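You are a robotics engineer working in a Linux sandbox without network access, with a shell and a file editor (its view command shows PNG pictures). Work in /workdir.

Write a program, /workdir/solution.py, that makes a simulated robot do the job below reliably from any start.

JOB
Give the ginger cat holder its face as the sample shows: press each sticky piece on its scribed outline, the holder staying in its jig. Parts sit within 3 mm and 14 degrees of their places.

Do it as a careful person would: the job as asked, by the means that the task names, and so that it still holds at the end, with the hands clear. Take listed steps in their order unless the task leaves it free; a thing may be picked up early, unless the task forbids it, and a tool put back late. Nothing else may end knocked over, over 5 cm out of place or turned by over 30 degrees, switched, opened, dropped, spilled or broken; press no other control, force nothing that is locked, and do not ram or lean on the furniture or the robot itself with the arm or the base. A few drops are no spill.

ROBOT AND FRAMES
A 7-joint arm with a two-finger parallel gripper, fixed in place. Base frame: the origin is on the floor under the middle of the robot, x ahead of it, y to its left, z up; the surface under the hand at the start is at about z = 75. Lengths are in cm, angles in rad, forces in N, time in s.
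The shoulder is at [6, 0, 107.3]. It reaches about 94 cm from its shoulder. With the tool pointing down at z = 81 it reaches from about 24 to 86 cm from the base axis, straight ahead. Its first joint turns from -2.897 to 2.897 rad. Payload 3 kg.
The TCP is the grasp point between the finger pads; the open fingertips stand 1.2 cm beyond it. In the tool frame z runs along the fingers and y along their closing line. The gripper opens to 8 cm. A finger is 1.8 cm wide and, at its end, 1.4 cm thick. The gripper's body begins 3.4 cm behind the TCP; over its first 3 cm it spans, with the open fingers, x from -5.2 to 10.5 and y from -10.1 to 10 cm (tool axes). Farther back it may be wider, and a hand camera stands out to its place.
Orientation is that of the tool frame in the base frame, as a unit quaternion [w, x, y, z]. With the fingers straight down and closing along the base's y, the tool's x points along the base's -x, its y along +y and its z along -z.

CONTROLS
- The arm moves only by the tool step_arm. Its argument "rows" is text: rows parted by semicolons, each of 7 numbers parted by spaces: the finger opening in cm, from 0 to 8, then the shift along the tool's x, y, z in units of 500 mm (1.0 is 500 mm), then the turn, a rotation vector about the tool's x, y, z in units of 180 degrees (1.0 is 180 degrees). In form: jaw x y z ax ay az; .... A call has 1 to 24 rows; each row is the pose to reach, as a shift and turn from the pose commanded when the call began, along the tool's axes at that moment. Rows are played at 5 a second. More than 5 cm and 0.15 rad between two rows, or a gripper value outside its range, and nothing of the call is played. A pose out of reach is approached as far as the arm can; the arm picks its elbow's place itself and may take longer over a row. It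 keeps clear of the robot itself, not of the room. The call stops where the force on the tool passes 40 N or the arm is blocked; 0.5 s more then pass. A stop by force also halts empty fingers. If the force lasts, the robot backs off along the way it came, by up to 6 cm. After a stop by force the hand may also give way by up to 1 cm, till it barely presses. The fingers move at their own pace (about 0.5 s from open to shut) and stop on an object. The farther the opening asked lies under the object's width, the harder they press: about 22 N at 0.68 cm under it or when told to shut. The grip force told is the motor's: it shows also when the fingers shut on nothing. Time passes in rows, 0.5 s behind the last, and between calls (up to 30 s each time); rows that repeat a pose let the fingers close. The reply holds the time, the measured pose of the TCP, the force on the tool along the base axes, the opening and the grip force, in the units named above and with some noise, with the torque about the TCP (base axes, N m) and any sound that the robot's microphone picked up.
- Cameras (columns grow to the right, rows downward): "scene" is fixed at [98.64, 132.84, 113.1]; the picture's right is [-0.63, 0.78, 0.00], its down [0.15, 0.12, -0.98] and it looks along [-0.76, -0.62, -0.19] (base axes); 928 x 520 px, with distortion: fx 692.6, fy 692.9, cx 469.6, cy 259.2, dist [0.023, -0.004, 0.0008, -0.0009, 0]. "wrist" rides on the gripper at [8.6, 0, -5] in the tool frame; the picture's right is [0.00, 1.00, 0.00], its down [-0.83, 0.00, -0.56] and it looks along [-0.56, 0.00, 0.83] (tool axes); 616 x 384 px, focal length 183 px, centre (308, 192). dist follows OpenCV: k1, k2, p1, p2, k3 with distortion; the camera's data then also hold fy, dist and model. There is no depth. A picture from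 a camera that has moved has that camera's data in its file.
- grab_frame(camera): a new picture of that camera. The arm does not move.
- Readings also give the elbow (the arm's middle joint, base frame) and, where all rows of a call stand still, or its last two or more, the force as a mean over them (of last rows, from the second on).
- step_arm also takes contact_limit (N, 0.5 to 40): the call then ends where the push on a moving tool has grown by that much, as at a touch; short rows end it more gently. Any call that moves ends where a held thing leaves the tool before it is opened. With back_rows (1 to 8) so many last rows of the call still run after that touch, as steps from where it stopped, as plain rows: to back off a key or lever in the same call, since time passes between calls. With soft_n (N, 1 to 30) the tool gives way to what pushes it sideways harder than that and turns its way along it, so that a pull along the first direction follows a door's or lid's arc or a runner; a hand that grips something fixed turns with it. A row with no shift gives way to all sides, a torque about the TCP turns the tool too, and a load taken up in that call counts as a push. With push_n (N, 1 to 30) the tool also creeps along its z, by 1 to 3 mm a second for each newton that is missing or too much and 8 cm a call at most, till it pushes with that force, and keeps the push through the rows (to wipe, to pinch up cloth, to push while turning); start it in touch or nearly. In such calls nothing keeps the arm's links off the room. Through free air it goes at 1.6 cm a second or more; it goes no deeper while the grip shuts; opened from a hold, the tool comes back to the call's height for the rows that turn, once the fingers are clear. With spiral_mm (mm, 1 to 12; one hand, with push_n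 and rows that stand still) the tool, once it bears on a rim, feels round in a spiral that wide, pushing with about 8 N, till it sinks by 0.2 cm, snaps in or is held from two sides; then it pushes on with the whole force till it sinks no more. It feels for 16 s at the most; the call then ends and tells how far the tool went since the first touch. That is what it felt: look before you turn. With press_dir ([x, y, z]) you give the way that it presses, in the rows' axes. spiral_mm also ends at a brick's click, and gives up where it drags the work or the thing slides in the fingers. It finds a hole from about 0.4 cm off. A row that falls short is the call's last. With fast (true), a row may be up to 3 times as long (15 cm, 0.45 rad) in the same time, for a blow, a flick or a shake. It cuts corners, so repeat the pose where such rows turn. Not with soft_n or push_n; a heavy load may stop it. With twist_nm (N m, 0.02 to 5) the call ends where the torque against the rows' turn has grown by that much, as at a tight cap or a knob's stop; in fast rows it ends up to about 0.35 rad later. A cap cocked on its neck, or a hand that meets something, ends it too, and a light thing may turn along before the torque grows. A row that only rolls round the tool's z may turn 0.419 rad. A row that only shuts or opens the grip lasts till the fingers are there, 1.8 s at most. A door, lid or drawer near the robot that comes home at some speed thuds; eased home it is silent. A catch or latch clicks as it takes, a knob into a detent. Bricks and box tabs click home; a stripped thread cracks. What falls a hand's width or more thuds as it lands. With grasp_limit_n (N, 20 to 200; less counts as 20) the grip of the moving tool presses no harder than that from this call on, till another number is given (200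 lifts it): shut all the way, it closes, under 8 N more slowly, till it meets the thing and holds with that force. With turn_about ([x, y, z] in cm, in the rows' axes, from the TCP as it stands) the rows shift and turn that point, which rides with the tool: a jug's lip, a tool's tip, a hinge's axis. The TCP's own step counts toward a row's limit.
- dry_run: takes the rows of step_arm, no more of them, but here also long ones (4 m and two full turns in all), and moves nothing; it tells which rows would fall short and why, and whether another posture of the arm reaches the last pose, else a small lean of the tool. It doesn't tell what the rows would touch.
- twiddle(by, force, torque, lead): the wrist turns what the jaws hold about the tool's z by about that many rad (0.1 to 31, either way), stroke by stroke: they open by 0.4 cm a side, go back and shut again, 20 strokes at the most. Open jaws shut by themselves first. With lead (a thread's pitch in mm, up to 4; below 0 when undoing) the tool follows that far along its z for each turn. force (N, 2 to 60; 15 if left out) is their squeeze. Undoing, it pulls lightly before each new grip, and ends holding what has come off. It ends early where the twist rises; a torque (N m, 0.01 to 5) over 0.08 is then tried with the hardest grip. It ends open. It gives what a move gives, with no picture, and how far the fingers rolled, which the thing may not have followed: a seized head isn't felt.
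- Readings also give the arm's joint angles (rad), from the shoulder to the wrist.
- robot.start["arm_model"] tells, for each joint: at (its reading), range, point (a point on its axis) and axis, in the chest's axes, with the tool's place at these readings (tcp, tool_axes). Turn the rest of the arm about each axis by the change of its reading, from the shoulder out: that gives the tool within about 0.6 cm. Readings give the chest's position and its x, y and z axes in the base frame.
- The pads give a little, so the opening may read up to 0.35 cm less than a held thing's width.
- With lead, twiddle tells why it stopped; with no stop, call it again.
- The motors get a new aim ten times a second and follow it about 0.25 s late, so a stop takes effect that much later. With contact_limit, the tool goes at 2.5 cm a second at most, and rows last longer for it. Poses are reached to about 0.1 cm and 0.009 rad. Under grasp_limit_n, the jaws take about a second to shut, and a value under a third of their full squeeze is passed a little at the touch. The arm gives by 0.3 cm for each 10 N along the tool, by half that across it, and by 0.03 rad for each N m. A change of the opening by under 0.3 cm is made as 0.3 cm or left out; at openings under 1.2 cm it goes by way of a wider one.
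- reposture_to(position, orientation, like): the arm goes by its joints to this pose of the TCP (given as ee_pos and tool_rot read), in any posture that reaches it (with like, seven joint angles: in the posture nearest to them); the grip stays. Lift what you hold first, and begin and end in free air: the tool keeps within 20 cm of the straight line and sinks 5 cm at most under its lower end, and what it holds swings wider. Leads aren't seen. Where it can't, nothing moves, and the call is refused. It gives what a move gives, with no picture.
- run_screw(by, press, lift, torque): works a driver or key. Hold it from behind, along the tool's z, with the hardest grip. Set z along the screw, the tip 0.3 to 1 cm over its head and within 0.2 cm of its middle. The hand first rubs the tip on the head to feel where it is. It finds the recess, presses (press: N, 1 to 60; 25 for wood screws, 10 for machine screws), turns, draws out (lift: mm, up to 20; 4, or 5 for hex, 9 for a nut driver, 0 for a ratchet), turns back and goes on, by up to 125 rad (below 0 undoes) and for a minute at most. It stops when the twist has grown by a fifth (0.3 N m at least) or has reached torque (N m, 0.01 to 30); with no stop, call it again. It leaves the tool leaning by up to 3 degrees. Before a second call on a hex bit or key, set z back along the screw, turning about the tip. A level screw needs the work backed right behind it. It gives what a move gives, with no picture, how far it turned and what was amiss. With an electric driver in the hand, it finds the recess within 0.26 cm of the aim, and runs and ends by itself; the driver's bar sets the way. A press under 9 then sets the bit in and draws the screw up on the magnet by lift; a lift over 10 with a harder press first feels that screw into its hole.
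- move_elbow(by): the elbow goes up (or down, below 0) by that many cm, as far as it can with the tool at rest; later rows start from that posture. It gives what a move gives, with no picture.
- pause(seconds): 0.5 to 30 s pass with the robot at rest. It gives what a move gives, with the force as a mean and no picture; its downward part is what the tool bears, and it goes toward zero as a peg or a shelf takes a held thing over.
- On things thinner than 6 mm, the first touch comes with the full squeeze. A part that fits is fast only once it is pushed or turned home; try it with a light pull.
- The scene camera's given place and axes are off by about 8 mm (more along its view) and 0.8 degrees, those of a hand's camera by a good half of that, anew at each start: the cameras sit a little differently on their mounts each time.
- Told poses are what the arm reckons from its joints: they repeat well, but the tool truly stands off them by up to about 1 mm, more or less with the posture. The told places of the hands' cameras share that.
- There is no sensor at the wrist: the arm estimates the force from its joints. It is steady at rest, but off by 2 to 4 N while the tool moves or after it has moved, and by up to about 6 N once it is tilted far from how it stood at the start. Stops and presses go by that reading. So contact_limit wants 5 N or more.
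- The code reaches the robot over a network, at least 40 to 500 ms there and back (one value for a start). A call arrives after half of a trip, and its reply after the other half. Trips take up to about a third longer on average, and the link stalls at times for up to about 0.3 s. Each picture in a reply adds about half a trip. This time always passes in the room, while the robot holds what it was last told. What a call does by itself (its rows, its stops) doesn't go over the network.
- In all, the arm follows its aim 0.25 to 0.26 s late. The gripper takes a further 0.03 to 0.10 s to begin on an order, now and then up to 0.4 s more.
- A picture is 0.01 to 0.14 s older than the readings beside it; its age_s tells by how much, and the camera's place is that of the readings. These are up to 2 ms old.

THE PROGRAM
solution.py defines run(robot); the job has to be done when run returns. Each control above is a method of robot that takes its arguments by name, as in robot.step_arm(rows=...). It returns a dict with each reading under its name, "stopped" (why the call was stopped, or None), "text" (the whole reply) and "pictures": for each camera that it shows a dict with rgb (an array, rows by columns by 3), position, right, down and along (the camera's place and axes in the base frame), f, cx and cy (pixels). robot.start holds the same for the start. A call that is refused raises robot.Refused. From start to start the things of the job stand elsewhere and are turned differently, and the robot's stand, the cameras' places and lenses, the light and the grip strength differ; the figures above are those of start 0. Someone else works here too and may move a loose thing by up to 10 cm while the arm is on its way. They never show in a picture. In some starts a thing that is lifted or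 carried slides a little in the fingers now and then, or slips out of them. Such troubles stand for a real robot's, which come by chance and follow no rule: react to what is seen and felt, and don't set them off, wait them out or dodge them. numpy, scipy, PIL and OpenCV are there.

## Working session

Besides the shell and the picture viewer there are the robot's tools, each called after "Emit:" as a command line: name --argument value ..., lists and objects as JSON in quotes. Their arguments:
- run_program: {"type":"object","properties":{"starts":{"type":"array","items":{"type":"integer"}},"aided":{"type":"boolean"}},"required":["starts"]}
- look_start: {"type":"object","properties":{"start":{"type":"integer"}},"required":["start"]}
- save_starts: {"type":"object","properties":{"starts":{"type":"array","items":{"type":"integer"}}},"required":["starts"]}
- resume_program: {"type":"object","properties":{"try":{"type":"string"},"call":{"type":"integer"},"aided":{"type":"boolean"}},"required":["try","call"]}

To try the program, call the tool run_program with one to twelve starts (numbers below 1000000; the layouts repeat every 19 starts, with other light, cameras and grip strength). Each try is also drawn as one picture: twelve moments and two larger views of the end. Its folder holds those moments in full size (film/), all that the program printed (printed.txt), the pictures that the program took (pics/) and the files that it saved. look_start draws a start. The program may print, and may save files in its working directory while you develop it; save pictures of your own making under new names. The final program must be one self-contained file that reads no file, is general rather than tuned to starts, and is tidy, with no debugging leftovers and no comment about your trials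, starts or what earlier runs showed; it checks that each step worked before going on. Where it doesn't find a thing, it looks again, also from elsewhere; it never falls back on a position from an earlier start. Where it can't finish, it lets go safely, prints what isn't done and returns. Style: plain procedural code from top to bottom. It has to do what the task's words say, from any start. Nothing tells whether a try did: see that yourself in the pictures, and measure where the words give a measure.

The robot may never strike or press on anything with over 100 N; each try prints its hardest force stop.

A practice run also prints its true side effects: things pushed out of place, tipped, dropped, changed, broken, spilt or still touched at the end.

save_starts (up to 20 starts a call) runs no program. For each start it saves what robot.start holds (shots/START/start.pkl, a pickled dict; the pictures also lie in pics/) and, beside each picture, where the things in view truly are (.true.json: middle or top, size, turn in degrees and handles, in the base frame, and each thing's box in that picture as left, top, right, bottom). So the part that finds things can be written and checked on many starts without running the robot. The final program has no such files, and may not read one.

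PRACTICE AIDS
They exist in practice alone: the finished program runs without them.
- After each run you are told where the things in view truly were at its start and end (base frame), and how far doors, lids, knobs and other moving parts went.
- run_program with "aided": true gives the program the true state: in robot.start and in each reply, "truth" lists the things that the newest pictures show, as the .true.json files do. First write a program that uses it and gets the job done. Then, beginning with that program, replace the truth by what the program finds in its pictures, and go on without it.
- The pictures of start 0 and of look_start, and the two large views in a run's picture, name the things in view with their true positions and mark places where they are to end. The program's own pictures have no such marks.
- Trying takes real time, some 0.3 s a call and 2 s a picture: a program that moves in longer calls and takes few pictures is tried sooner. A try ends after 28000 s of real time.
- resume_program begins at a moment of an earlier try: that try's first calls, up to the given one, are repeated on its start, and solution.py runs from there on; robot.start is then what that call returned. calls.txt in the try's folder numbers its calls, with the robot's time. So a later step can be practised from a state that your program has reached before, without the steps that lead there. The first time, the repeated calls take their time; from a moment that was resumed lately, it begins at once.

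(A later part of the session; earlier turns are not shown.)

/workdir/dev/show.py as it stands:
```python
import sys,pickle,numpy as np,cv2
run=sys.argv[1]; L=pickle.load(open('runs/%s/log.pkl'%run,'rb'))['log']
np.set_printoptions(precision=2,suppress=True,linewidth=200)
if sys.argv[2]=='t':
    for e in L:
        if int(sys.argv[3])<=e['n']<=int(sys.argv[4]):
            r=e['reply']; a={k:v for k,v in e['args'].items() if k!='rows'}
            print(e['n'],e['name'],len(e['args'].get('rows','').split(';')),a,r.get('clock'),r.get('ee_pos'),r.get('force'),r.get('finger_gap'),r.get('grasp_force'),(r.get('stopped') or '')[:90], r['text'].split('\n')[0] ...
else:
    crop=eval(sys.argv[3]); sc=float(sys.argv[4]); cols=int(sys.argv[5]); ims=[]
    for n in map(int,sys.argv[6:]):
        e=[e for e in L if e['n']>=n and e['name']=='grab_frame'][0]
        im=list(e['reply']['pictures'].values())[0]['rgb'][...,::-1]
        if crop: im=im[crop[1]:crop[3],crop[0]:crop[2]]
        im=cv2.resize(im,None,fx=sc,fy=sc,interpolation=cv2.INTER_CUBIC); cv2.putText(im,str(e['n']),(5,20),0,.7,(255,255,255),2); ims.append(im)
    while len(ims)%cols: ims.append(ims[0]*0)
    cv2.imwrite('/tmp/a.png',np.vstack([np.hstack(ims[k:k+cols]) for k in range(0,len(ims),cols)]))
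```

Emit:
run_program --starts '[1,2,3,6,7,8]'

```text
start 1: the program ran to its end; ended at 352 s after 189 calls; force stops 0; side effects: none; picture: runs/015_start1/film.png
truly, at the start (base frame, cm): nose patch middle [18.4, 74.1, 76.6], turned 3.0 degrees; eye patch middle [14.8, 74.0, 76.6], turned 3.0 degrees; eye patch middle [21.9, 74.4, 76.6], turned 3.0 degrees; ear patch middle [16.8, 69.5, 76.6], turned 3.0 degrees; ear patch middle [21.6, 69.8, 76.6], turned 3.0 degrees; cream whisker middle [15.4, 63.8, 76.6], turned 93.0 degrees; cream whisker middle [19.0, 64.0, 76.6], turned 93.0 degrees; cream whisker middle [22.6, 64.2, 76.6], turned 93.0 degrees; cream whisker middle [26.1, 64.4, 76.6], turned 93.0 degrees; patch rest middle [20.5, 68.7, 75.7], turned 3.0 degrees; ginger cat holder middle [2.2, 65.9, 76.0], turned 0.0 degrees; steel jig plate middle [2.2, 66.0, 75.5], turned 0.0 degrees
truly, at the end (base frame, cm): nose patch middle [2.3, 64.5, 76.4], turned -1.0 degrees; eye patch middle [0.6, 66.6, 76.4], turned -2.0 degrees; eye patch middle [4.1, 66.6, 76.4], turned -2.0 degrees; ear patch middle [6.3, 68.7, 76.4], turned -14.0 degrees; ear patch middle [-1.6, 68.7, 76.4], turned 14.0 degrees; cream whisker middle [-0.5, 63.0, 76.4], turned -163.0 degrees; cream whisker middle [5.1, 63.1, 76.4], turned 166.0 degrees; cream whisker middle [-0.7, 64.8, 76.4], turned 169.0 degrees; cream whisker middle [5.3, 64.7, 76.4], turned 9.0 degrees; ginger cat holder middle [2.3, 65.9, 76.0], turned 0.0 degrees; steel jig plate middle [2.2, 66.0, 75.5], turned 0.0 degrees; sample middle [-11.2, 65.2, 79.9], turned 0.0 degrees; leather patch middle [5.4, 78.7, 75.6], turned -165.0 degrees; leather patch middle [5.6, 78.7, 75.4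], turned -164.0 degrees; leather patch middle [5.2, 78.8, 75.3], turned -166.0 degrees; leather patch middle [5.6, 78.7, 75.2], turned -163.0 degrees
All nine pieces are pressed on their outlines.
{'calibrate': 2, 'search_pieces': 1, 'measure_piece': 9, 'pick': 9, 'lay': 0, 'press': 10, 'track_holder': 0}

start 2: the program ran to its end; ended at 360 s after 205 calls; force stops 0; side effects: none; picture: runs/015_start2/film.png
truly, at the start (base frame, cm): nose patch middle [18.6, 74.6, 76.6], turned -5.0 degrees; eye patch middle [15.0, 75.0, 76.6], turned -5.0 degrees; eye patch middle [22.2, 74.3, 76.6], turned -5.0 degrees; ear patch middle [16.4, 70.2, 76.6], turned -5.0 degrees; ear patch middle [21.2, 69.8, 76.6], turned -5.0 degrees; cream whisker middle [14.1, 64.8, 76.6], turned 85.0 degrees; cream whisker middle [17.7, 64.5, 76.6], turned 85.0 degrees; cream whisker middle [21.3, 64.2, 76.6], turned 85.0 degrees; cream whisker middle [24.9, 63.8, 76.6], turned 85.0 degrees
truly, at the end (base frame, cm): nose patch middle [2.4, 64.4, 76.4], turned 0.0 degrees; eye patch middle [0.6, 66.6, 76.4], turned -1.0 degrees; eye patch middle [4.1, 66.6, 76.4], turned -1.0 degrees; ear patch middle [6.3, 68.7, 76.4], turned -14.0 degrees; ear patch middle [-1.7, 68.7, 76.4], turned 14.0 degrees; cream whisker middle [-0.4, 63.0, 76.4], turned -156.0 degrees; cream whisker middle [5.1, 63.0, 76.4], turned 166.0 degrees; cream whisker middle [-0.8, 64.6, 76.4], turned 169.0 degrees; cream whisker middle [5.2, 64.7, 76.4], turned 10.0 degrees; ginger cat holder middle [2.2, 65.8, 76.0], turned 0.0 degrees; steel jig plate middle [2.2, 66.0, 75.5], turned 0.0 degrees; sample middle [-11.2, 65.2, 79.9], turned 0.0 degrees; leather patch middle [5.4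, 78.7, 75.6], turned -165.0 degrees; leather patch middle [5.6, 78.7, 75.4], turned -164.0 degrees; leather patch middle [5.2, 78.8, 75.3], turned -166.0 degrees; leather patch middle [5.6, 78.7, 75.2], turned -163.0 degrees
All nine pieces are pressed on their outlines.
{'calibrate': 2, 'search_pieces': 1, 'measure_piece': 9, 'pick': 11, 'lay': 0, 'press': 9, 'track_holder': 0}

start 3: the program ran to its end; ended at 843 s after 587 calls; force stops 0; side effects: none; picture: runs/015_start3/film.png
truly, at the start (base frame, cm): nose patch middle [17.8, 64.7, 76.6], turned 0.0 degrees; eye patch middle [14.2, 64.8, 76.6], turned 0.0 degrees; eye patch middle [21.4, 64.8, 76.6], turned 0.0 degrees; ear patch middle [16.0, 60.2, 76.6], turned 0.0 degrees; ear patch middle [20.8, 60.2, 76.6], turned 0.0 degrees; cream whisker middle [14.2, 54.6, 76.6], turned 90.0 degrees; cream whisker middle [17.8, 54.6, 76.6], turned 90.0 degrees; cream whisker middle [21.4, 54.6, 76.6], turned 90.0 degrees; cream whisker middle [25.0, 54.6, 76.6], turned 90.0 degrees; sample middle [-11.2, 55.2, 79.9], turned 0.0 degrees; brown whisker middle [-20.4, 59.4, 75.6], turned 164.0 degrees; brown whisker middle [-25.4, 58.8, 75.6], turned 28.0 degrees; brown nose middle [-23.0, 60.1, 75.5], turned -174.0 degrees; brown cat holder middle [-23.0, 59.4, 75.3], turned -174.0 degrees; brown whisker middle [-20.6, 61.3, 75.6], turned 28.0 degrees; rivet press ram middle [-35.0, 69.0, 89.5], slid to -0.0 (shut 0.0, open 2.6)
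truly, at the end (base frame, cm): nose patch middle [2.4, 54.9, 76.4], turned 0.0 degrees; eye patch middle [4.2, 57.0, 76.4], turned 0.0 degrees; eye patch middle [0.6, 57.0, 76.4], turned 0.0 degrees; ear patch middle [-1.6, 59.1, 76.4], turned 15.0 degrees; ear patch middle [6.3, 59.1, 76.4], turned -14.0 degrees; cream whisker middle [0.1, 49.0, 75.2], turned -169.0 degrees; cream whisker middle [5.0, 52.9, 76.5], turned 162.0 degrees; cream whisker middle [-0.6, 55.1, 76.4], turned 171.0 degrees; cream whisker middle [5.3, 55.2, 76.4], turned 10.0 degrees; ginger cat holder middle [2.3, 56.3, 76.0], turned 0.0 degrees; steel jig plate middle [2.2, 56.3, 75.5], turned 0.0 degrees; sample middle [-12.6, 55.2, 79.9], turned 1.0 degrees; leather patch middle [5.4, 68.7, 75.6], turned -165.0 degrees; leather patch middle [5.6, 68.7, 75.4], turned -164.0 degrees; leather patch middle [5.2, 68.8, 75.3], turned -166.0 degrees; leather patch middle [5.6, 68.7, 75.2], turned -163.0 degrees
truly, parts that move: rivet press ram slides from 0 (shut) to 26 (open) mm: -0 at the start, -0 to -0 on the way, -0 at the end
Not done: lower left whisker, lower right whisker
{'calibrate': 2, 'search_pieces': 31, 'measure_piece': 58, 'pick': 28, 'lay': 0, 'press': 12, 'track_holder': 0}

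start 6: the program ran to its end; ended at 277 s after 185 calls; force stops 0; side effects: none; picture: runs/015_start6/film.png
truly, at the start (base frame, cm): nose patch middle [23.1, 68.4, 76.6], turned 4.0 degrees; eye patch middle [19.5, 68.3, 76.6], turned 4.0 degrees; eye patch middle [26.6, 68.8, 76.6], turned 4.0 degrees; ear patch middle [21.6, 63.8, 76.6], turned 4.0 degrees; ear patch middle [26.4, 64.1, 76.6], turned 4.0 degrees; cream whisker middle [20.2, 58.1, 76.6], turned 94.0 degrees; cream whisker middle [23.8, 58.3, 76.6], turned 94.0 degrees; cream whisker middle [27.4, 58.6, 76.6], turned 94.0 degrees; cream whisker middle [31.0, 58.9, 76.6], turned 94.0 degrees
truly, at the end (base frame, cm): nose patch middle [7.3, 59.6, 76.4], turned 1.0 degrees; eye patch middle [5.4, 61.6, 76.4], turned -1.0 degrees; eye patch middle [8.9, 61.7, 76.4], turned 0.0 degrees; ear patch middle [11.1, 63.8, 76.4], turned -13.0 degrees; ear patch middle [3.2, 63.8, 76.4], turned 15.0 degrees; cream whisker middle [4.4, 58.2, 76.4], turned -166.0 degrees; cream whisker middle [9.9, 58.2, 76.4], turned 167.0 degrees; cream whisker middle [4.1, 59.9, 76.4], turned 171.0 degrees; cream whisker middle [10.2, 59.7, 76.4], turned 11.0 degrees; ginger cat holder middle [7.1, 61.0, 76.0], turned 0.0 degrees; steel jig plate middle [7.2, 61.0, 75.5], turned 0.0 degrees; sample middle [-6.2, 60.2, 79.9], turned 0.0 degrees; leather patch middle [10.4, 73.7, 75.6], turned -165.0 degrees; leather patch middle [10.6, 73.7, 75.4], turned -164.0 degrees; leather patch middle [10.2, 73.8, 75.3], turned -166.0 degrees; leather patch middle [10.6, 73.7, 75.2], turned -163.0 degrees
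All nine pieces are pressed on their outlines.
{'calibrate': 2, 'search_pieces': 1, 'measure_piece': 9, 'pick': 9, 'lay': 0, 'press': 9, 'track_holder': 0}

start 7: the program ran to its end; ended at 642 s after 494 calls; force stops 0; side effects: none; picture: runs/015_start7/film.png
truly, at the start (base frame, cm): nose patch middle [63.3, 44.0, 76.6], turned -53.0 degrees; eye patch middle [61.2, 46.9, 76.6], turned -53.0 degrees; eye patch middle [65.5, 41.1, 76.6], turned -53.0 degrees; ear patch middle [58.6, 42.7, 76.6], turned -53.0 degrees; ear patch middle [61.5, 38.8, 76.6], turned -53.0 degrees; cream whisker middle [53.1, 40.8, 76.6], turned 37.0 degrees; cream whisker middle [55.2, 37.9, 76.6], turned 37.0 degrees; cream whisker middle [57.4, 35.0, 76.6], turned 37.0 degrees; cream whisker middle [59.5, 32.1, 76.6], turned 37.0 degrees
truly, at the end (base frame, cm): nose patch middle [43.2, 47.8, 76.4], turned -47.0 degrees; eye patch middle [43.6, 50.4, 76.4], turned -45.0 degrees; eye patch middle [46.0, 47.8, 76.4], turned -41.0 degrees; ear patch middle [49.1, 47.8, 76.4], turned -61.0 degrees; ear patch middle [43.7, 53.5, 76.4], turned -32.0 degrees; cream whisker middle [46.8, 45.9, 76.4], turned 110.0 degrees; cream whisker middle [40.6, 49.1, 76.4], turned 147.0 degrees; cream whisker middle [44.3, 44.6, 76.4], turned 120.0 degrees; cream whisker middle [41.4, 50.1, 76.4], turned 124.0 degrees; ginger cat holder middle [44.3, 48.7, 76.0], turned -46.0 degrees; steel jig plate middle [44.4, 48.7, 75.5], turned -46.0 degrees; patch rest middle [60.1, 39.2, 75.7], turned -53.0 degrees; leather patch middle [55.9, 55.4, 75.6], turned 150.0 degrees; leather patch middle [56.0, 55.3, 75.4], turned 151.0 degrees; leather patch middle [55.8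, 55.6, 75.3], turned 149.0 degrees; leather patch middle [56.0, 55.3, 75.2], turned 152.0 degrees
STOP 128 stopped in row 10: the held thing left the tool; the command
STOP 185 stopped in row 5: the held thing left the tool; the commande
STOP 229 stopped in row 2: the held thing left the tool; the commande
Not done: lower left whisker, upper right whisker
{'calibrate': 2, 'search_pieces': 40, 'measure_piece': 41, 'pick': 21, 'lay': 1, 'press': 9, 'track_holder': 0}

start 8: the program ran to its end; ended at 187 s after 109 calls; force stops 0; side effects: ginger holder on the floor; face nose on the floor; face ear on the floor; face ear on the floor; ginger holder was pushed out of place; picture: runs/015_start8/film.png
truly, at the start (base frame, cm): nose patch middle [18.0, 66.4, 76.6], turned -4.0 degrees; eye patch middle [14.4, 66.7, 76.6], turned -4.0 degrees; eye patch middle [21.6, 66.2, 76.6], turned -4.0 degrees; ear patch middle [15.9, 62.0, 76.6], turned -4.0 degrees; ear patch middle [20.7, 61.6, 76.6], turned -4.0 degrees; cream whisker middle [13.7, 56.5, 76.6], turned 86.0 degrees; cream whisker middle [17.3, 56.3, 76.6], turned 86.0 degrees; cream whisker middle [20.9, 56.0, 76.6], turned 86.0 degrees; cream whisker middle [24.5, 55.8, 76.6], turned 86.0 degrees; sample middle [-11.2, 55.2, 79.9], turned 0.0 degrees; brown whisker middle [-20.4, 59.4, 75.6], turned 164.0 degrees; brown nose middle [-23.0, 60.1, 75.5], turned -174.0 degrees; brown whisker middle [-20.6, 61.3, 75.6], turned 28.0 degrees; brown whisker middle [-25.4, 58.8, 75.6], turned 28.0 degrees; rivet press ram middle [-35.0, 69.0, 89.5], slid to -0.0 (shut 0.0, open 2.6); brown cat holder middle [-23.0, 59.4, 75.3], turned -174.0 degrees
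truly, at the end (base frame, cm): eye patch middle [14.4, 66.8, 76.6], turned -4.0 degrees; eye patch middle [21.6, 66.3, 76.6], turned -4.0 degrees; cream whisker middle [13.8, 56.6, 76.6], turned 86.0 degrees; cream whisker middle [17.4, 56.3, 76.6], turned 86.0 degrees; cream whisker middle [20.9, 56.1, 76.6], turned 86.0 degrees; cream whisker middle [24.5, 55.9, 76.6], turned 86.0 degrees
truly, parts that move: rivet press ram slides from 0 (shut) to 26 (open) mm: -0 at the start, -0 to -0 on the way, -0 at the end; rivet press lever turns from 0 (shut) to 55 (open) degrees: -0 at the start, -0 to -0 on the way, -0 at the end
Stopped: the ginger holder was not found
Not done: nose, left eye, right eye, lower left whisker, lower right whisker, upper left whisker, upper right whisker
{'calibrate': 2, 'search_pieces': 3, 'measure_piece': 3, 'pick': 4, 'lay': 0, 'press': 2, 'track_holder': 1}
```

```bash
cd /workdir
for r in runs/014_* runs/015_*; do echo $r $(stat -c '%y' $r/solution.py $r/log.pkl $r/film.png $r/trace.txt 2>/dev/null| cut -c12-19) $(ls $r/pics | wc -l); done; ls -la --time-style=full-iso runs/015_start8 | head -20; uptime; cat runs/015_start8/trace.txt
```

```text
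runs/014_start0 22:00:25 22:03:53 00:00:00 98
runs/014_start5 22:00:26 22:06:09 00:00:00 112
runs/015_start1 22:10:16 22:25:13 00:00:00 22:25:13 100
runs/015_start2 22:10:40 22:36:26 00:00:00 22:36:26 106
runs/015_start3 22:10:16 02:25:43 00:00:00 02:25:43 370
runs/015_start6 22:10:17 22:13:42 00:00:00 22:13:42 98
runs/015_start7 22:10:39 23:49:28 00:00:00 23:49:28 338
runs/015_start8 22:10:17 22:12:43 00:00:00 22:12:43 76
total 31924
drwxr-xr-x  4 agent agent     4096 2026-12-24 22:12:50.660061705 +0000 .
drwxr-xr-x 25 agent agent     4096 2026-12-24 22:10:40.420056212 +0000 ..
-rw-r--r--  1 agent agent     2189 1970-01-01 00:00:00.000000000 +0000 calls.txt
drwxr-xr-x  2 agent agent     4096 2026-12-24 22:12:50.560061701 +0000 film
-rw-r--r--  1 agent agent  1507009 1970-01-01 00:00:00.000000000 +0000 film.png
-rw-r--r--  1 agent agent 31113236 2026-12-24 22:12:43.212061391 +0000 log.pkl
drwxr-xr-x  2 agent agent     4096 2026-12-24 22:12:39.799829559 +0000 pics
-rw-r--r--  1 agent agent      268 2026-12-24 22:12:43.148562824 +0000 printed.txt
-rw-r--r--  1 agent agent    36491 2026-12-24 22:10:17.513308568 +0000 solution.py
-rw-r--r--  1 agent agent     1393 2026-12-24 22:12:43.148562824 +0000 trace.txt
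 02:26:57 up 14:00,  0 users,  load average: 0.38, 0.10, 0.03
 13  20.3 calibrate True m[-0.25 -0.15  1.36 -0.06 -0.01  0.13] H[ 2.16 55.94  0.25] top 76.20 dev 0.01
 19  31.6 calibrate True m[-0.27 -0.1   1.32  0.04  0.06  0.28] H[ 2.15 55.95  0.16] top 76.25 dev 0.01
 23  38.3 search_pieces ear:[18.4  5.4 76.5] nose:[15.8 10.6 76.2] eye:[12.2 10.7 76.3] [19.4 10.2 76.3] whisker:[11.5  0.5 76.5] [15.1  0.3 76.4] [18.7  0.1 76.6] [22.2 -0.2 76.6]
 25  43.5 measure_piece left ear [18.47  5.54 76.45 -4.02]
 28  48.4 pick [0.46 0.05] gap 1.29
 37  60.8 piece_on_slot [0.   0.02] 0 H[ 2.16 56.    0.12]
 41  71.8 press [-0.29 -1.35 17.03] 
 42  71.8 piece_on_slot [0.04 0.  ] 2 H[ 2.2  55.94  0.2 ]
 46  78.2 search_pieces ear: nose:[15.8 10.6 76.2] eye:[12.2 10.7 76.3] [19.3 10.3 76.3] whisker:[11.5  0.6 76.5] [15.1  0.3 76.5] [18.6  0.1 76.6] [22.2 -0.1 76.6]
 50  83.5 search_pieces ear:[13.6  5.9 76.5] nose:[15.8 10.6 76.2] eye:[12.2 10.8 76.4] [19.4 10.3 76.3] whisker:
 52  89.1 measure_piece right ear [13.63  5.88 76.45 -4.01]
 55  94.4 pick [0.86 0.02] gap 1.29
 62 102.7 piece_on_slot [0.14 0.  ] -1 H[ 2.17 55.92  0.05]
 66 112.3 press [ 0.31 -2.42 14.74] 
 67 112.3 piece_on_slot [ 0.12 -0.01] 0 H[ 2.2  55.91  0.04]
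 69 114.4 measure_piece nose [15.77 10.69 76.45 -2.23]
 72 120.0 pick [ 0.89 -0.06] gap 0.94
 79 129.0 piece_on_slot [0.17 0.02] -0 H[ 2.1  55.95 -0.31]
 83 136.8 pick [ 0.86 -0.04] gap 0.94
 86 139.1 track_holder FAILED
```

View /workdir/runs/015_start8/film.png

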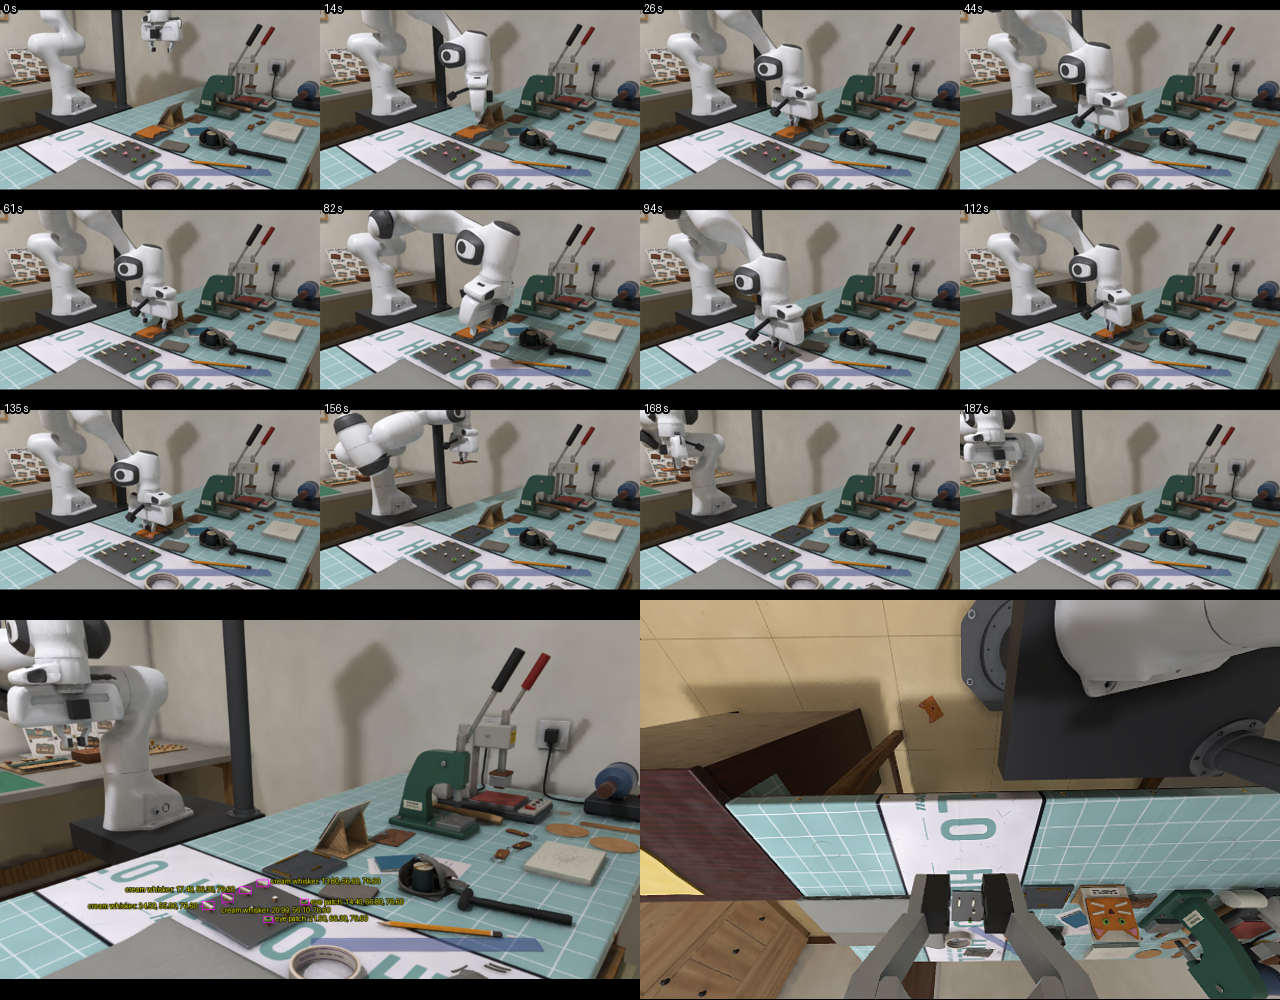

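```bash
cd /workdir; for s in 1 2 6; do echo == $s; grep -v -e measure_piece -e search_p runs/015_start$s/trace.txt | sed 's/ H\[.*//; s/piece_on_slot/on/' | cut -c11- | paste -sd'|' ; done; echo == 3;  sed 's/ H\[.*//' runs/015_start3/trace.txt | cut -c1-170 | head -95
```

```text
== 1
calibrate True m[-0.31  0.    0.77 -0.   -0.25  0.39]|calibrate True m[-0.36  0.09  0.68  0.14 -0.15  0.65]|pick [0.34 0.14] gap 1.29|on [0.01 0.05] 0|press [-1.68  0.61 15.08] |on [0.03 0.06] -0|pick [0.9  0.09] gap 1.32|on [0.05 0.09] -0|press [-1.16 -1.56 12.64] |on [0.05 0.09] 0|pick [ 0.84 -0.05] gap 0.96|on [0.05 0.07] -2|press [-0.04 -0.5  13.54] |on [0.01 0.06] 1|pick [ 0.82 -0.08] gap 1.22|on [0.06 0.05] 0|press [-0.27  2.78 12.91] |on [0.04 0.05] 0|pick [ 0.92 -0.05] gap 1.22|on [0.01 0.03] 0|press [-0.19 -0.77 15.45] |on [-0.01  0.04] 0|pick [ 0.86 -0.03] gap 0.36|on [-0.01  0.  ] -0|press [ 0.6   1.41 14.69] |on [0.04 0.01] 0|pick [ 0.87 -0.05] gap 0.36|on [0.02 0.06] 0|press [ 1.3   0.59 11.08] WEAK|on [-0.    0.06] 1|press [-2.02 -0.25 17.53] |on [-0.01  0.06] 1|pick [-0.71  0.03] gap 0.36|on [-0.    0.09] 0|press [-1.79 -0.95 16.62] |on [0.02 0.09] 0|pick [-0.73 -0.04] gap 0.36|on [0.1  0.04] -1|press [-0.52 -0.27 16.26] |on [0.12 0.05] 1
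== 2
calibrate True m[ 0.15  0.29 -0.38 -0.51 -0.06  0.23]|calibrate True m[ 0.11  0.29 -0.39 -0.56  0.    0.47]|pick [0.33 0.11] gap 1.30|on [0.16 0.07] -0|pick [0.32 0.01] gap 1.30|on [0.02 0.06] -2|press [-2.08 -1.22 15.61] |on [0.01 0.08] 1|pick [0.84 0.04] gap 1.30|on [0.07 0.09] 1|press [-1.34  1.58 12.85] |on [0.07 0.07] 1|pick [ 0.85 -0.02] gap 0.95|on [0.09 0.05] -5|press [ 0.66  0.67 14.76] |on [0.08 0.02] -1|pick [ 0.84 -0.01] gap 1.20|on [0.09 0.07] 0|press [-1.66  0.54 14.53] |on [0.04 0.1 ] 0|pick [0.91 0.03] gap 1.20|on [0.01 0.04] 0|press [ 0.67  0.67 12.42] |on [0.   0.06] 0|pick [ 0.93 -0.04] gap 0.35|on [0.05 0.1 ] 1|press [-0.4   1.6  16.72] |on [0.03 0.11] 1|pick [ 0.88 -0.13] gap 0.35|on [0.09 0.1 ] -1|press [-1.06 -1.66 13.56] |on [0.06 0.06] 0|pick [-0.74 -0.04] gap 0.35|on [0.19 0.05] 0|pick [-0.73 -0.01] gap 0.35|on [-0.01 -0.05] -1|press [-0.62  0.42 16.42] |on [-0.06 -0.07] -1|pick [-0.72 -0.02] gap 0.35|on [0.05 0.04] 1|press [-0.7   0.21 14.13] |on [0.11 0.05] 1
== 6
calibrate True m[ 0.31  0.42  0.87  0.14 -0.15 -0.6 ]|calibrate True m[ 0.24  0.45  0.84  0.18  0.   -0.26]|pick [0.33 0.12] gap 1.30|on [0.02 0.03] 2|press [-1.06 -0.73 18.96] |on [0.04 0.04] 1|pick [0.86 0.03] gap 1.30|on [0.01 0.04] 2|press [-1.26  0.57 16.08] |on [-0.    0.01] 1|pick [ 0.96 -0.01] gap 0.95|on [0.08 0.  ] -0|press [ 1.35  1.31 17.42] |on [ 0.08 -0.01] 0|pick [0.89 0.02] gap 1.20|on [ 0.06 -0.04] 0|press [-0.39  0.23 17.32] |on [ 0.04 -0.03] 0|pick [ 0.86 -0.03] gap 1.20|on [-0.09 -0.03] 0|press [-0.64 -0.63 17.03] |on [-0.11 -0.01] 0|pick [ 0.93 -0.  ] gap 0.34|on [-0.02  0.01] -0|press [ 0.08 -0.4  16.88] |on [-0.03 -0.05] -1|pick [0.92 0.01] gap 0.34|on [-0.01  0.08] -0|press [-0.48  1.36 16.13] |on [0.07 0.07] -0|pick [-0.74  0.05] gap 0.34|on [-0.07  0.09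] 0|press [-0.82  0.19 20.13] |on [-0.1   0.08] 1|pick [-0.75 -0.07] gap 0.34|on [ 0.06 -0.11] 1|press [-0.25 -0.86 13.86] |on [ 0.15 -0.07] 3
== 3
 13  19.3 calibrate True m[-0.22 -0.35 -0.06  0.37  0.07 -0.14]
 19  30.0 calibrate True m[-0.21 -0.31 -0.11  0.4   0.04 -0.17]
 23  36.4 search_pieces ear:[13.7  4.  76.7] [18.5  4.  76.7] nose:[15.5  9.1 76.2] eye:[19.1  9.  76.4] [11.9  8.9 76.4] whisker:[12.  -1.3 76.5] [15.6 -1.3 76.5] [19.2 
 25  41.9 measure_piece left ear [13.75  4.12 76.46 -0.8 ]
 28  46.4 pick [0.38 0.1 ] gap 1.30
 37  57.4 piece_on_slot [-0.07  0.08] 0
 41  68.1 press [-2.32 -0.85 18.83] 
 42  68.1 piece_on_slot [-0.02  0.02] 1
 44  70.5 measure_piece right ear [18.51  4.24 76.46  0.14]
 47  75.2 pick [0.85 0.01] gap 1.30
 54  83.2 piece_on_slot [ 0.03 -0.01] -0
 58  92.4 press [-1.89  0.23 16.79] 
 59  92.4 piece_on_slot [-0.   -0.03] 1
 61  94.4 measure_piece nose [15.48  9.06 76.46 -0.35]
 64  99.0 pick [0.86 0.02] gap 0.95
 71 107.5 piece_on_slot [0.01 0.03] -1
 75 116.5 press [ 0.45 -1.65 16.54] 
 76 116.5 piece_on_slot [0.02 0.04] -0
 78 119.0 measure_piece left eye [19.04  9.   76.46  0.1 ]
 82 124.6 pick [ 0.93 -0.04] gap 1.21
 89 133.1 piece_on_slot [ 0.04 -0.01] 0
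 93 142.6 press [-0.8   0.2  17.88] 
 94 142.6 piece_on_slot [ 0.04 -0.01] 0
 96 144.8 measure_piece right eye [11.87  8.93 76.46  0.16]
 99 149.6 pick [ 0.91 -0.01] gap 1.21
106 157.9 piece_on_slot [ 0.01 -0.06] 0
110 167.0 press [-1.41 -0.66 17.07] 
111 167.0 piece_on_slot [ 0.01 -0.04] -0
113 171.2 measure_piece lower left whisker [ 11.85  -1.33  76.46 -90.17]
116 175.9 pick [ 0.86 -0.06] gap 0.33
123 185.7 piece_on_slot [-0.05  0.07] 0
127 195.0 press [ 1.56 -0.64 15.91] 
128 195.0 piece_on_slot [-0.27  0.08] 2
132 201.8 pick [ 0.88 -0.03] gap 0.33
140 209.6 piece_on_slot [ 0.06 -0.04] -4
144 219.0 press [-0.37 -0.39 17.76] 
145 219.0 piece_on_slot [0.29 0.2 ] -4
149 225.8 pick [ 0.86 -0.04] gap 0.33
157 233.8 piece_on_slot [-0.14 -0.  ] -1
161 243.1 press [-1.08  0.53 15.65] 
162 243.1 piece_on_slot [-0.37 -0.02] 2
166 250.0 pick [ 0.91 -0.02] gap 0.33
173 256.9 piece_on_slot [0.32 0.14] -3
177 263.4 pick [ 0.88 -0.06] gap 0.33
185 271.4 piece_on_slot [-0.26 -0.03] 2
189 278.5 pick [ 0.84 -0.05] gap 0.33
196 285.6 piece_on_slot [0.19 0.12] -1
198 289.8 measure_piece lower right whisker [ 15.53  -0.94  76.46 -88.43]
202 295.4 pick [ 0.85 -0.02] gap 0.33
209 304.2 piece_on_slot [-0.12  0.16] 2
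213 310.6 pick [ 0.88 -0.02] gap 0.33
220 317.4 piece_on_slot [0.06 0.05] 0
224 326.9 press [ 0.18 -0.95 18.25] 
225 326.9 piece_on_slot [ 0.29 -0.04] -3
229 333.9 pick [ 0.9  -0.02] gap 0.33
236 340.8 piece_on_slot [-0.26  0.15] -0
240 348.0 pick [ 0.84 -0.02] gap 0.33
248 356.2 piece_on_slot [-0.01  0.07] 0
252 365.3 press [-0.31  0.28 18.01] 
253 365.3 piece_on_slot [0.02 0.06] 3
255 368.8 measure_piece upper left whisker [ 19.04  -1.32  76.46 -90.4 ]
259 374.4 pick [-0.75 -0.01] gap 0.33
266 384.1 piece_on_slot [-0.13  0.1 ] 0
270 390.5 pick [-0.68 -0.04] gap 0.33
277 397.5 piece_on_slot [0.33 0.01] 0
283 407.4 pick None gap 1.21
285 409.4 measure_piece upper left whisker [ -2.8   -1.42  76.26 -14.05]
289 416.8 pick [-0.75 -0.03] gap 0.33
296 423.6 piece_on_slot [0.16 0.03] -3
300 433.0 press [-0.57 -0.59 18.34] 
301 433.0 piece_on_slot [0.14 0.01] -3
303 436.7 measure_piece upper right whisker [ 22.48  -1.06  76.46 -89.42]
307 442.5 pick [-0.74 -0.01] gap 0.33
314 451.4 piece_on_slot [0.07 0.03] 2
318 461.2 press [-0.46 -1.17 15.01] 
322 467.9 piece_on_slot [-0.03  0.04] -0
326 474.1 measure_piece lower left whisker None
328 477.9 measure_piece lower left whisker None
330 479.5 measure_piece lower left whisker None
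334 485.0 search_pieces ear: nose: eye: whisker:[ 3.  -2.9 76.5] [-2.1 -4.3 76.4]
336 489.8 measure_piece lower left whisker [  2.93  -3.23  76.26 -17.9 ]
342 499.1 pick None gap 1.21
344 501.2 measure_piece lower left whisker [  2.89  -3.18  76.26 -17.39]
350 510.5 pick None gap 1.21
352 512.4 measure_piece lower left whisker [ -2.17  -4.5   76.46 -17.05]
358 520.6 pick None gap 1.41
360 522.3 measure_piece lower left whisker [ -2.22  -4.82  76.46 -18.99]
366 530.5 pick None gap 1.41
370 535.4 search_pieces ear: nose: eye: whisker:[-2.1 -4.7 76.3] [ 2.6 -2.8 76. ] [ 5.7  0.2 74.9] [-0.3  3.3 75.6]
372 538.9 measure_piece lower left whisker None
374 542.7 measure_piece lower left whisker None
378 547.9 search_pieces ear: nose: eye: whisker:
382 553.0 search_pieces ear: nose: eye: whisker:[ 3.2 -3.1 76.7] [-1.9 -4.8 76.4] [ 5.9 -1.4 75.3] [ 21.3 -21.8  76.5]
384 556.6 measure_piece lower left whisker None
386 560.5 measure_piece lower left whisker None
```

```bash
cd /workdir; echo == 7;  sed 's/ H\[.*//' runs/015_start7/trace.txt | cut -c1-150 | head -100; python - <<'E'
import os,glob
for s in (1,2,3,7):
    fs=sorted(glob.glob('runs/015_start%d/pics/*_wrist.png'%s)); t=[os.path.getmtime(f) for f in fs]
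    print(s,[(os.path.basename(f)[:3],int(b-a)) for f,a,b in zip(fs[1:],t,t[1:]) if b-a>40][:40])
E
```

```text
== 7
 13  17.9 calibrate True m[ 0.33 -0.66  0.39 -0.29  0.17  0.29]
 19  27.6 calibrate True m[ 0.34 -0.65  0.37 -0.35  0.14  0.27]
 23  33.8 search_pieces ear:[18.8  4.8 76.6] nose:[16.5 10.2 76.3] eye:[12.9 10.6 76.4] [20.1  9.5 76.4] whisker:[11.4  0.5 76.4] [15.  -0.  76.5] [18
 25  38.9 measure_piece left ear [18.76  4.82 76.46 -8.42]
 28  43.2 pick [0.27 0.09] gap 1.30
 36  52.6 piece_on_slot [0.02 0.07] -1
 40  61.6 press [-1.12  0.37 15.09] 
 41  61.6 piece_on_slot [0.1  0.07] 2
 45  67.3 search_pieces ear: nose:[16.4 10.2 76.3] eye:[12.9 10.6 76.4] [20.   9.5 76.4] whisker:[11.4  0.5 76.5] [15.  -0.1 76.5] [18.5 -0.6 76.7] [-
 49  73.2 search_pieces ear:[14.   5.5 76.5] nose:[16.4 10.1 76.3] eye:[12.8 10.5 76.5] [20.   9.5 76.5] whisker:[11.4  0.4 76.5] [15.  -0.1 76.5] [18
 51  78.0 measure_piece right ear [13.93  5.53 76.46 -8.4 ]
 55  83.5 pick [0.81 0.03] gap 1.30
 62  91.6 piece_on_slot [0.06 0.07] 1
 66 100.6 press [ 1.95 -0.47 15.68] 
 67 100.6 piece_on_slot [0.06 0.06] 0
 69 102.7 measure_piece nose [16.48 10.18 76.46 -7.74]
 72 107.5 pick [ 0.82 -0.03] gap 0.94
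 79 115.9 piece_on_slot [-0.05  0.04] -2
 83 124.9 press [ 0.38  1.11 16.68] 
 84 124.9 piece_on_slot [-0.08  0.03] -1
 86 127.2 measure_piece left eye [12.97 10.67 76.46 -9.95]
 90 132.5 pick [ 0.88 -0.08] gap 1.20
 97 140.5 piece_on_slot [0.05 0.02] 0
101 149.2 press [ 1.94 -2.19 16.77] 
102 149.2 piece_on_slot [0.02 0.04] 0
104 151.5 measure_piece right eye [20.16  9.66 76.46 -9.89]
107 156.0 pick [0.88 0.01] gap 1.20
115 165.5 piece_on_slot [-0.    0.01] 0
119 174.2 press [-1.39 -1.36 17.49] 
120 174.2 piece_on_slot [-0.03 -0.12] 0
122 178.6 measure_piece lower left whisker [ 11.43   0.57  76.46 -98.32]
126 184.2 pick [ 0.94 -0.07] gap 0.34
STOP 128 stopped in row 10: the held thing left the tool; the commanded pose is now the measured on
128 187.7 lay LOST
132 192.1 search_pieces ear: nose: eye: whisker:[ 0.4 -5.  74.8] [ 1.7 -4.9 75.8]
134 196.9 measure_piece lower left whisker None
136 198.4 measure_piece lower left whisker None
138 202.3 measure_piece lower left whisker [ 14.99   0.03  76.46 -98.55]
142 207.7 pick [0.9  0.01] gap 0.34
149 217.5 piece_on_slot [0.17 0.16] -0
153 224.1 pick [0.85 0.  ] gap 0.34
160 230.9 piece_on_slot [-0.04  0.07] -0
164 239.8 press [ 0.14  0.3  15.82] 
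165 239.8 piece_on_slot [-0.1   0.05] -0
167 244.2 measure_piece lower right whisker [ 18.67  -0.46  76.46 -98.53]
170 248.7 pick [ 0.87 -0.08] gap 0.34
177 257.3 piece_on_slot [ 0.19 -0.03] -0
181 263.3 pick [ 0.89 -0.24] gap 0.34
STOP 185 stopped in row 5: the held thing left the tool; the commanded pose is now the measured one
188 269.7 piece_on_slot [-0.01 -0.18] -2
192 278.7 press [ 0.77  0.97 17.25] 
193 278.7 piece_on_slot [-0.19 -0.16] 3
197 285.3 pick [ 0.94 -0.02] gap 0.34
204 291.7 piece_on_slot [0.07 0.03] 4
208 300.7 press [-0.18  0.33 18.08] 
209 300.7 piece_on_slot [0.06 0.05] 0
211 304.4 measure_piece upper left whisker [ 22.16  -1.45  76.46 -99.99]
214 308.7 pick [-0.75  0.01] gap 0.34
221 317.7 piece_on_slot [ 0.16 -0.05] -0
225 323.8 pick [-0.68 -0.25] gap 0.32
STOP 229 stopped in row 2: the held thing left the tool; the commanded pose is now the measured one
233 331.3 piece_on_slot [0.26 0.13] -9
237 338.0 pick [-0.73 -0.02] gap 0.34
244 344.6 piece_on_slot [0.06 0.07] -0
248 353.8 press [-1.26  0.73 18.31] 
249 353.8 piece_on_slot [0.05 0.05] 0
251 357.3 measure_piece upper right whisker None
255 360.4 search_pieces ear: nose: eye: whisker:[ 3.3 -2.8 76.8] [ 4.3 -0.8 76.2] [-0.2  3.2 75.4]
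257 365.0 measure_piece upper right whisker [  2.85  -2.84  76.26 166.13]
259 366.7 measure_piece upper right whisker [  4.44  -0.88  76.26 136.77]
266 380.8 pick None gap 1.20
269 388.7 measure_piece upper right whisker [  4.45  -0.89  76.26 137.15]
276 403.4 pick None gap 1.20
279 410.9 measure_piece upper right whisker None
283 415.9 search_pieces ear: nose: eye: whisker:[ 4.4 -0.9 76.3] [-0.3  3.3 75.3]
285 420.5 measure_piece upper right whisker None
289 425.6 search_pieces ear: nose: eye: whisker:[ 4.4 -0.9 76.2]
293 430.4 search_pieces ear: nose: eye: whisker:[ 4.7 -1.2 76.7] [ 3.1 -3.1 76.7]
295 435.1 measure_piece upper right whisker [  2.87  -2.85  76.26 166.62]
299 440.2 search_pieces ear: nose: eye: whisker:[-2.9 -1.  76.8] [ 6.1 -1.5 75. ]
301 444.7 measure_piece upper right whisker [ -3.09  -1.07  76.26 169.5 ]
303 448.4 measure_piece upper right whisker None
307 452.6 search_pieces ear: nose: eye: whisker:[ 4.1 -0.8 76. ] [ 21.1 -10.4  76.5]
309 457.9 measure_piece upper right whisker None
313 462.9 search_pieces ear: nose: eye: whisker:[ 2.9 -3.1 76.8] [ 4.4 -0.9 76.5]
315 467.6 measure_piece upper right whisker [  2.88  -2.84  76.26 166.57]
319 473.1 search_pieces ear: nose: eye: whisker:[ 4.4  7.1 74.8]
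321 475.7 measure_piece upper right whisker [  4.44   7.2   74.85 -88.83]
324 481.1 pick None gap 1.46
326 482.5 measure_piece upper right whisker [  4.44   7.2   74.85 -89.06]
329 488.0 pick None gap 1.46
333 491.2 search_pieces ear: nose: eye: whisker:[ 4.5 -0.9 76.4] [ 23.  -10.9  75.3]
335 495.9 measure_piece upper right whisker None
339 501.2 search_pieces ear: nose: eye: whisker:[ 4.4 -0.8 76.3] [ 6.1 -1.5 75.7]
341 504.2 measure_piece upper right whisker None
345 507.7 search_pieces ear: nose: eye: whisker:[ 4.6 -0.9 76.5] [ 3.3 -3.1 76.7]
347 512.3 measure_piece upper right whisker [  2.89  -2.84  76.26 166.67]
351 517.4 search_pieces ear: nose: eye: whisker:[ 6.1 -1.5 74.8] [ 0.1  3.  75.9]
353 519.8 measure_piece upper right whisker None
355 523.4 measure_piece upper right whisker None
1 []
2 []
3 []
7 []
```

```bash
cd /workdir; python dev/show.py 015_start3 t 117 162 | cut -c1-150; python dev/show.py 015_start3 p "(200,120,420,300)" 2.2 3 119 123 128 136 140 145 153 157 162
```

```text
117 step_arm 2 {} 177.0 [14.14, 54.57, 79.34] [2.2, 0.6, 0.5] 0.33 38.2  
118 step_arm 16 {} 180.9 [-0.62, 53.04, 78.15] [0.0, 0.7, 0.1] 0.33 37.6  
119 grab_frame 1 {'camera': 'wrist'} None None None None None  
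120 step_arm 6 {'contact_limit': 5} 183.1 [-0.56, 53.07, 77.57] [-0.6, 2.6, 0.6] 0.33 38.3  
121 step_arm 2 {} 184.2 [-0.55, 53.07, 77.56] [-0.4, 2.4, 0.5] 0.88 0.1  
122 step_arm 4 {} 185.7 [-0.62, 53.06, 79.11] [0.1, 1.3, -0.5] 0.88 0.0  
123 grab_frame 1 {'camera': 'wrist'} None None None None None  
124 step_arm 5 {} 187.7 [-0.55, 53.1, 78.3] [-0.2, 0.7, 2.0] 0.0 29.3  
125 step_arm 3 {} 189.0 [-0.53, 53.13, 77.87] [-0.1, 0.3, 2.3] 0.0 29.8  
126 step_arm 15 {} 192.7 [-0.67, 53.12, 77.73] [1.1, 0.2, 17.6] 0.0 29.1  
127 step_arm 8 {} 195.0 [-0.67, 53.13, 79.87] [0.9, 0.7, -1.1] 0.0 29.7  
128 grab_frame 1 {'camera': 'wrist'} None None None None None  
129 step_arm 3 {} 196.7 [-0.82, 53.15, 78.52] [1.1, 0.6, 0.6] 1.21 0.1  
130 step_arm 3 {'contact_limit': 6} 197.9 [-0.88, 53.14, 77.86] [0.9, 0.6, 0.9] 1.21 0.0  
131 step_arm 20 {'contact_limit': 5} 200.8 [-0.88, 53.14, 77.5] [1.3, 0.2, 2.4] 1.21 0.0 stopped in row 11: the force on the tool changed by as much a
132 step_arm 2 {} 201.8 [-0.86, 53.13, 77.51] [0.9, 0.4, 1.6] 0.33 37.7  
133 step_arm 1 {} 202.7 [-0.89, 53.11, 78.1] [0.7, -0.4, 1.0] 0.33 37.7  
134 step_arm 3 {} 204.0 [-0.59, 53.09, 78.08] [0.3, -0.5, 1.4] 0.33 38.2  
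135 grab_frame 1 {'camera': 'wrist'} None None None None None  
136 step_arm 2 {} 205.4 [-0.63, 53.24, 78.0] [1.2, 0.1, 2.1] 0.33 38.1  
137 step_arm 5 {'contact_limit': 5} 207.1 [-0.75, 53.23, 77.56] [1.4, 0.5, 2.8] 0.33 37.7  
138 step_arm 2 {} 208.2 [-0.69, 53.26, 77.56] [1.5, 0.2, 2.7] 0.88 0.0  
139 step_arm 4 {} 209.6 [-0.71, 53.2, 79.16] [1.7, 0.5, 0.0] 0.88 0.1  
140 grab_frame 1 {'camera': 'wrist'} None None None None None  
141 step_arm 5 {} 211.7 [-0.58, 53.25, 78.3] [1.2, 1.0, 2.2] 0.0 30.0  
142 step_arm 3 {} 213.0 [-0.56, 53.18, 77.87] [1.3, 1.9, 1.5] 0.0 29.4  
143 step_arm 15 {} 216.7 [-0.57, 53.18, 77.74] [1.0, 0.7, 19.9] 0.0 29.6  
144 step_arm 8 {} 219.0 [-0.59, 53.19, 79.89] [0.9, 1.4, -2.1] 0.0 29.0  
145 grab_frame 1 {'camera': 'wrist'} None None None None None  
146 step_arm 3 {} 220.6 [-0.31, 53.44, 78.44] [-0.7, 2.1, 0.1] 1.21 0.0  
147 step_arm 3 {'contact_limit': 6} 221.9 [-0.29, 53.45, 77.85] [-0.1, 2.0, 0.1] 1.21 0.2  
148 step_arm 19 {'contact_limit': 5} 224.8 [-0.36, 53.39, 77.51] [-0.1, 2.2, 1.0] 1.21 0.1 stopped in row 11: the force on the tool changed by as much
149 step_arm 2 {} 225.8 [-0.36, 53.39, 77.51] [-0.4, 2.2, 0.4] 0.33 38.0  
150 step_arm 1 {} 226.7 [-0.35, 53.4, 78.11] [0.5, 2.3, -0.4] 0.33 38.5  
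151 step_arm 3 {} 228.0 [-0.65, 53.17, 78.13] [1.1, 2.4, -0.3] 0.33 37.8  
152 grab_frame 1 {'camera': 'wrist'} None None None None None  
153 step_arm 2 {} 229.4 [-0.75, 53.26, 78.0] [0.5, 1.1, 0.2] 0.33 38.1  
154 step_arm 5 {'contact_limit': 5} 231.1 [-0.73, 53.26, 77.56] [0.5, 0.5, 0.2] 0.33 38.0  
155 step_arm 2 {} 232.3 [-0.73, 53.26, 77.57] [0.3, 0.4, 0.5] 0.88 0.1  
156 step_arm 4 {} 233.8 [-0.69, 53.31, 79.12] [1.1, 1.0, 0.0] 0.88 0.1  
157 grab_frame 1 {'camera': 'wrist'} None None None None None  
158 step_arm 5 {} 235.9 [-0.93, 53.33, 78.29] [0.2, 1.0, 2.5] 0.0 30.3  
159 step_arm 3 {} 237.2 [-0.9, 53.29, 77.86] [0.2, 0.9, 2.3] 0.0 29.1  
160 step_arm 15 {} 240.8 [-0.82, 53.26, 77.73] [-0.9, 1.5, 18.0] 0.0 29.5  
161 step_arm 8 {} 243.1 [-0.9, 53.31, 79.92] [-0.2, 1.3, -0.2] 0.0 30.1  
162 grab_frame 1 {'camera': 'wrist'} None None None None None  
```

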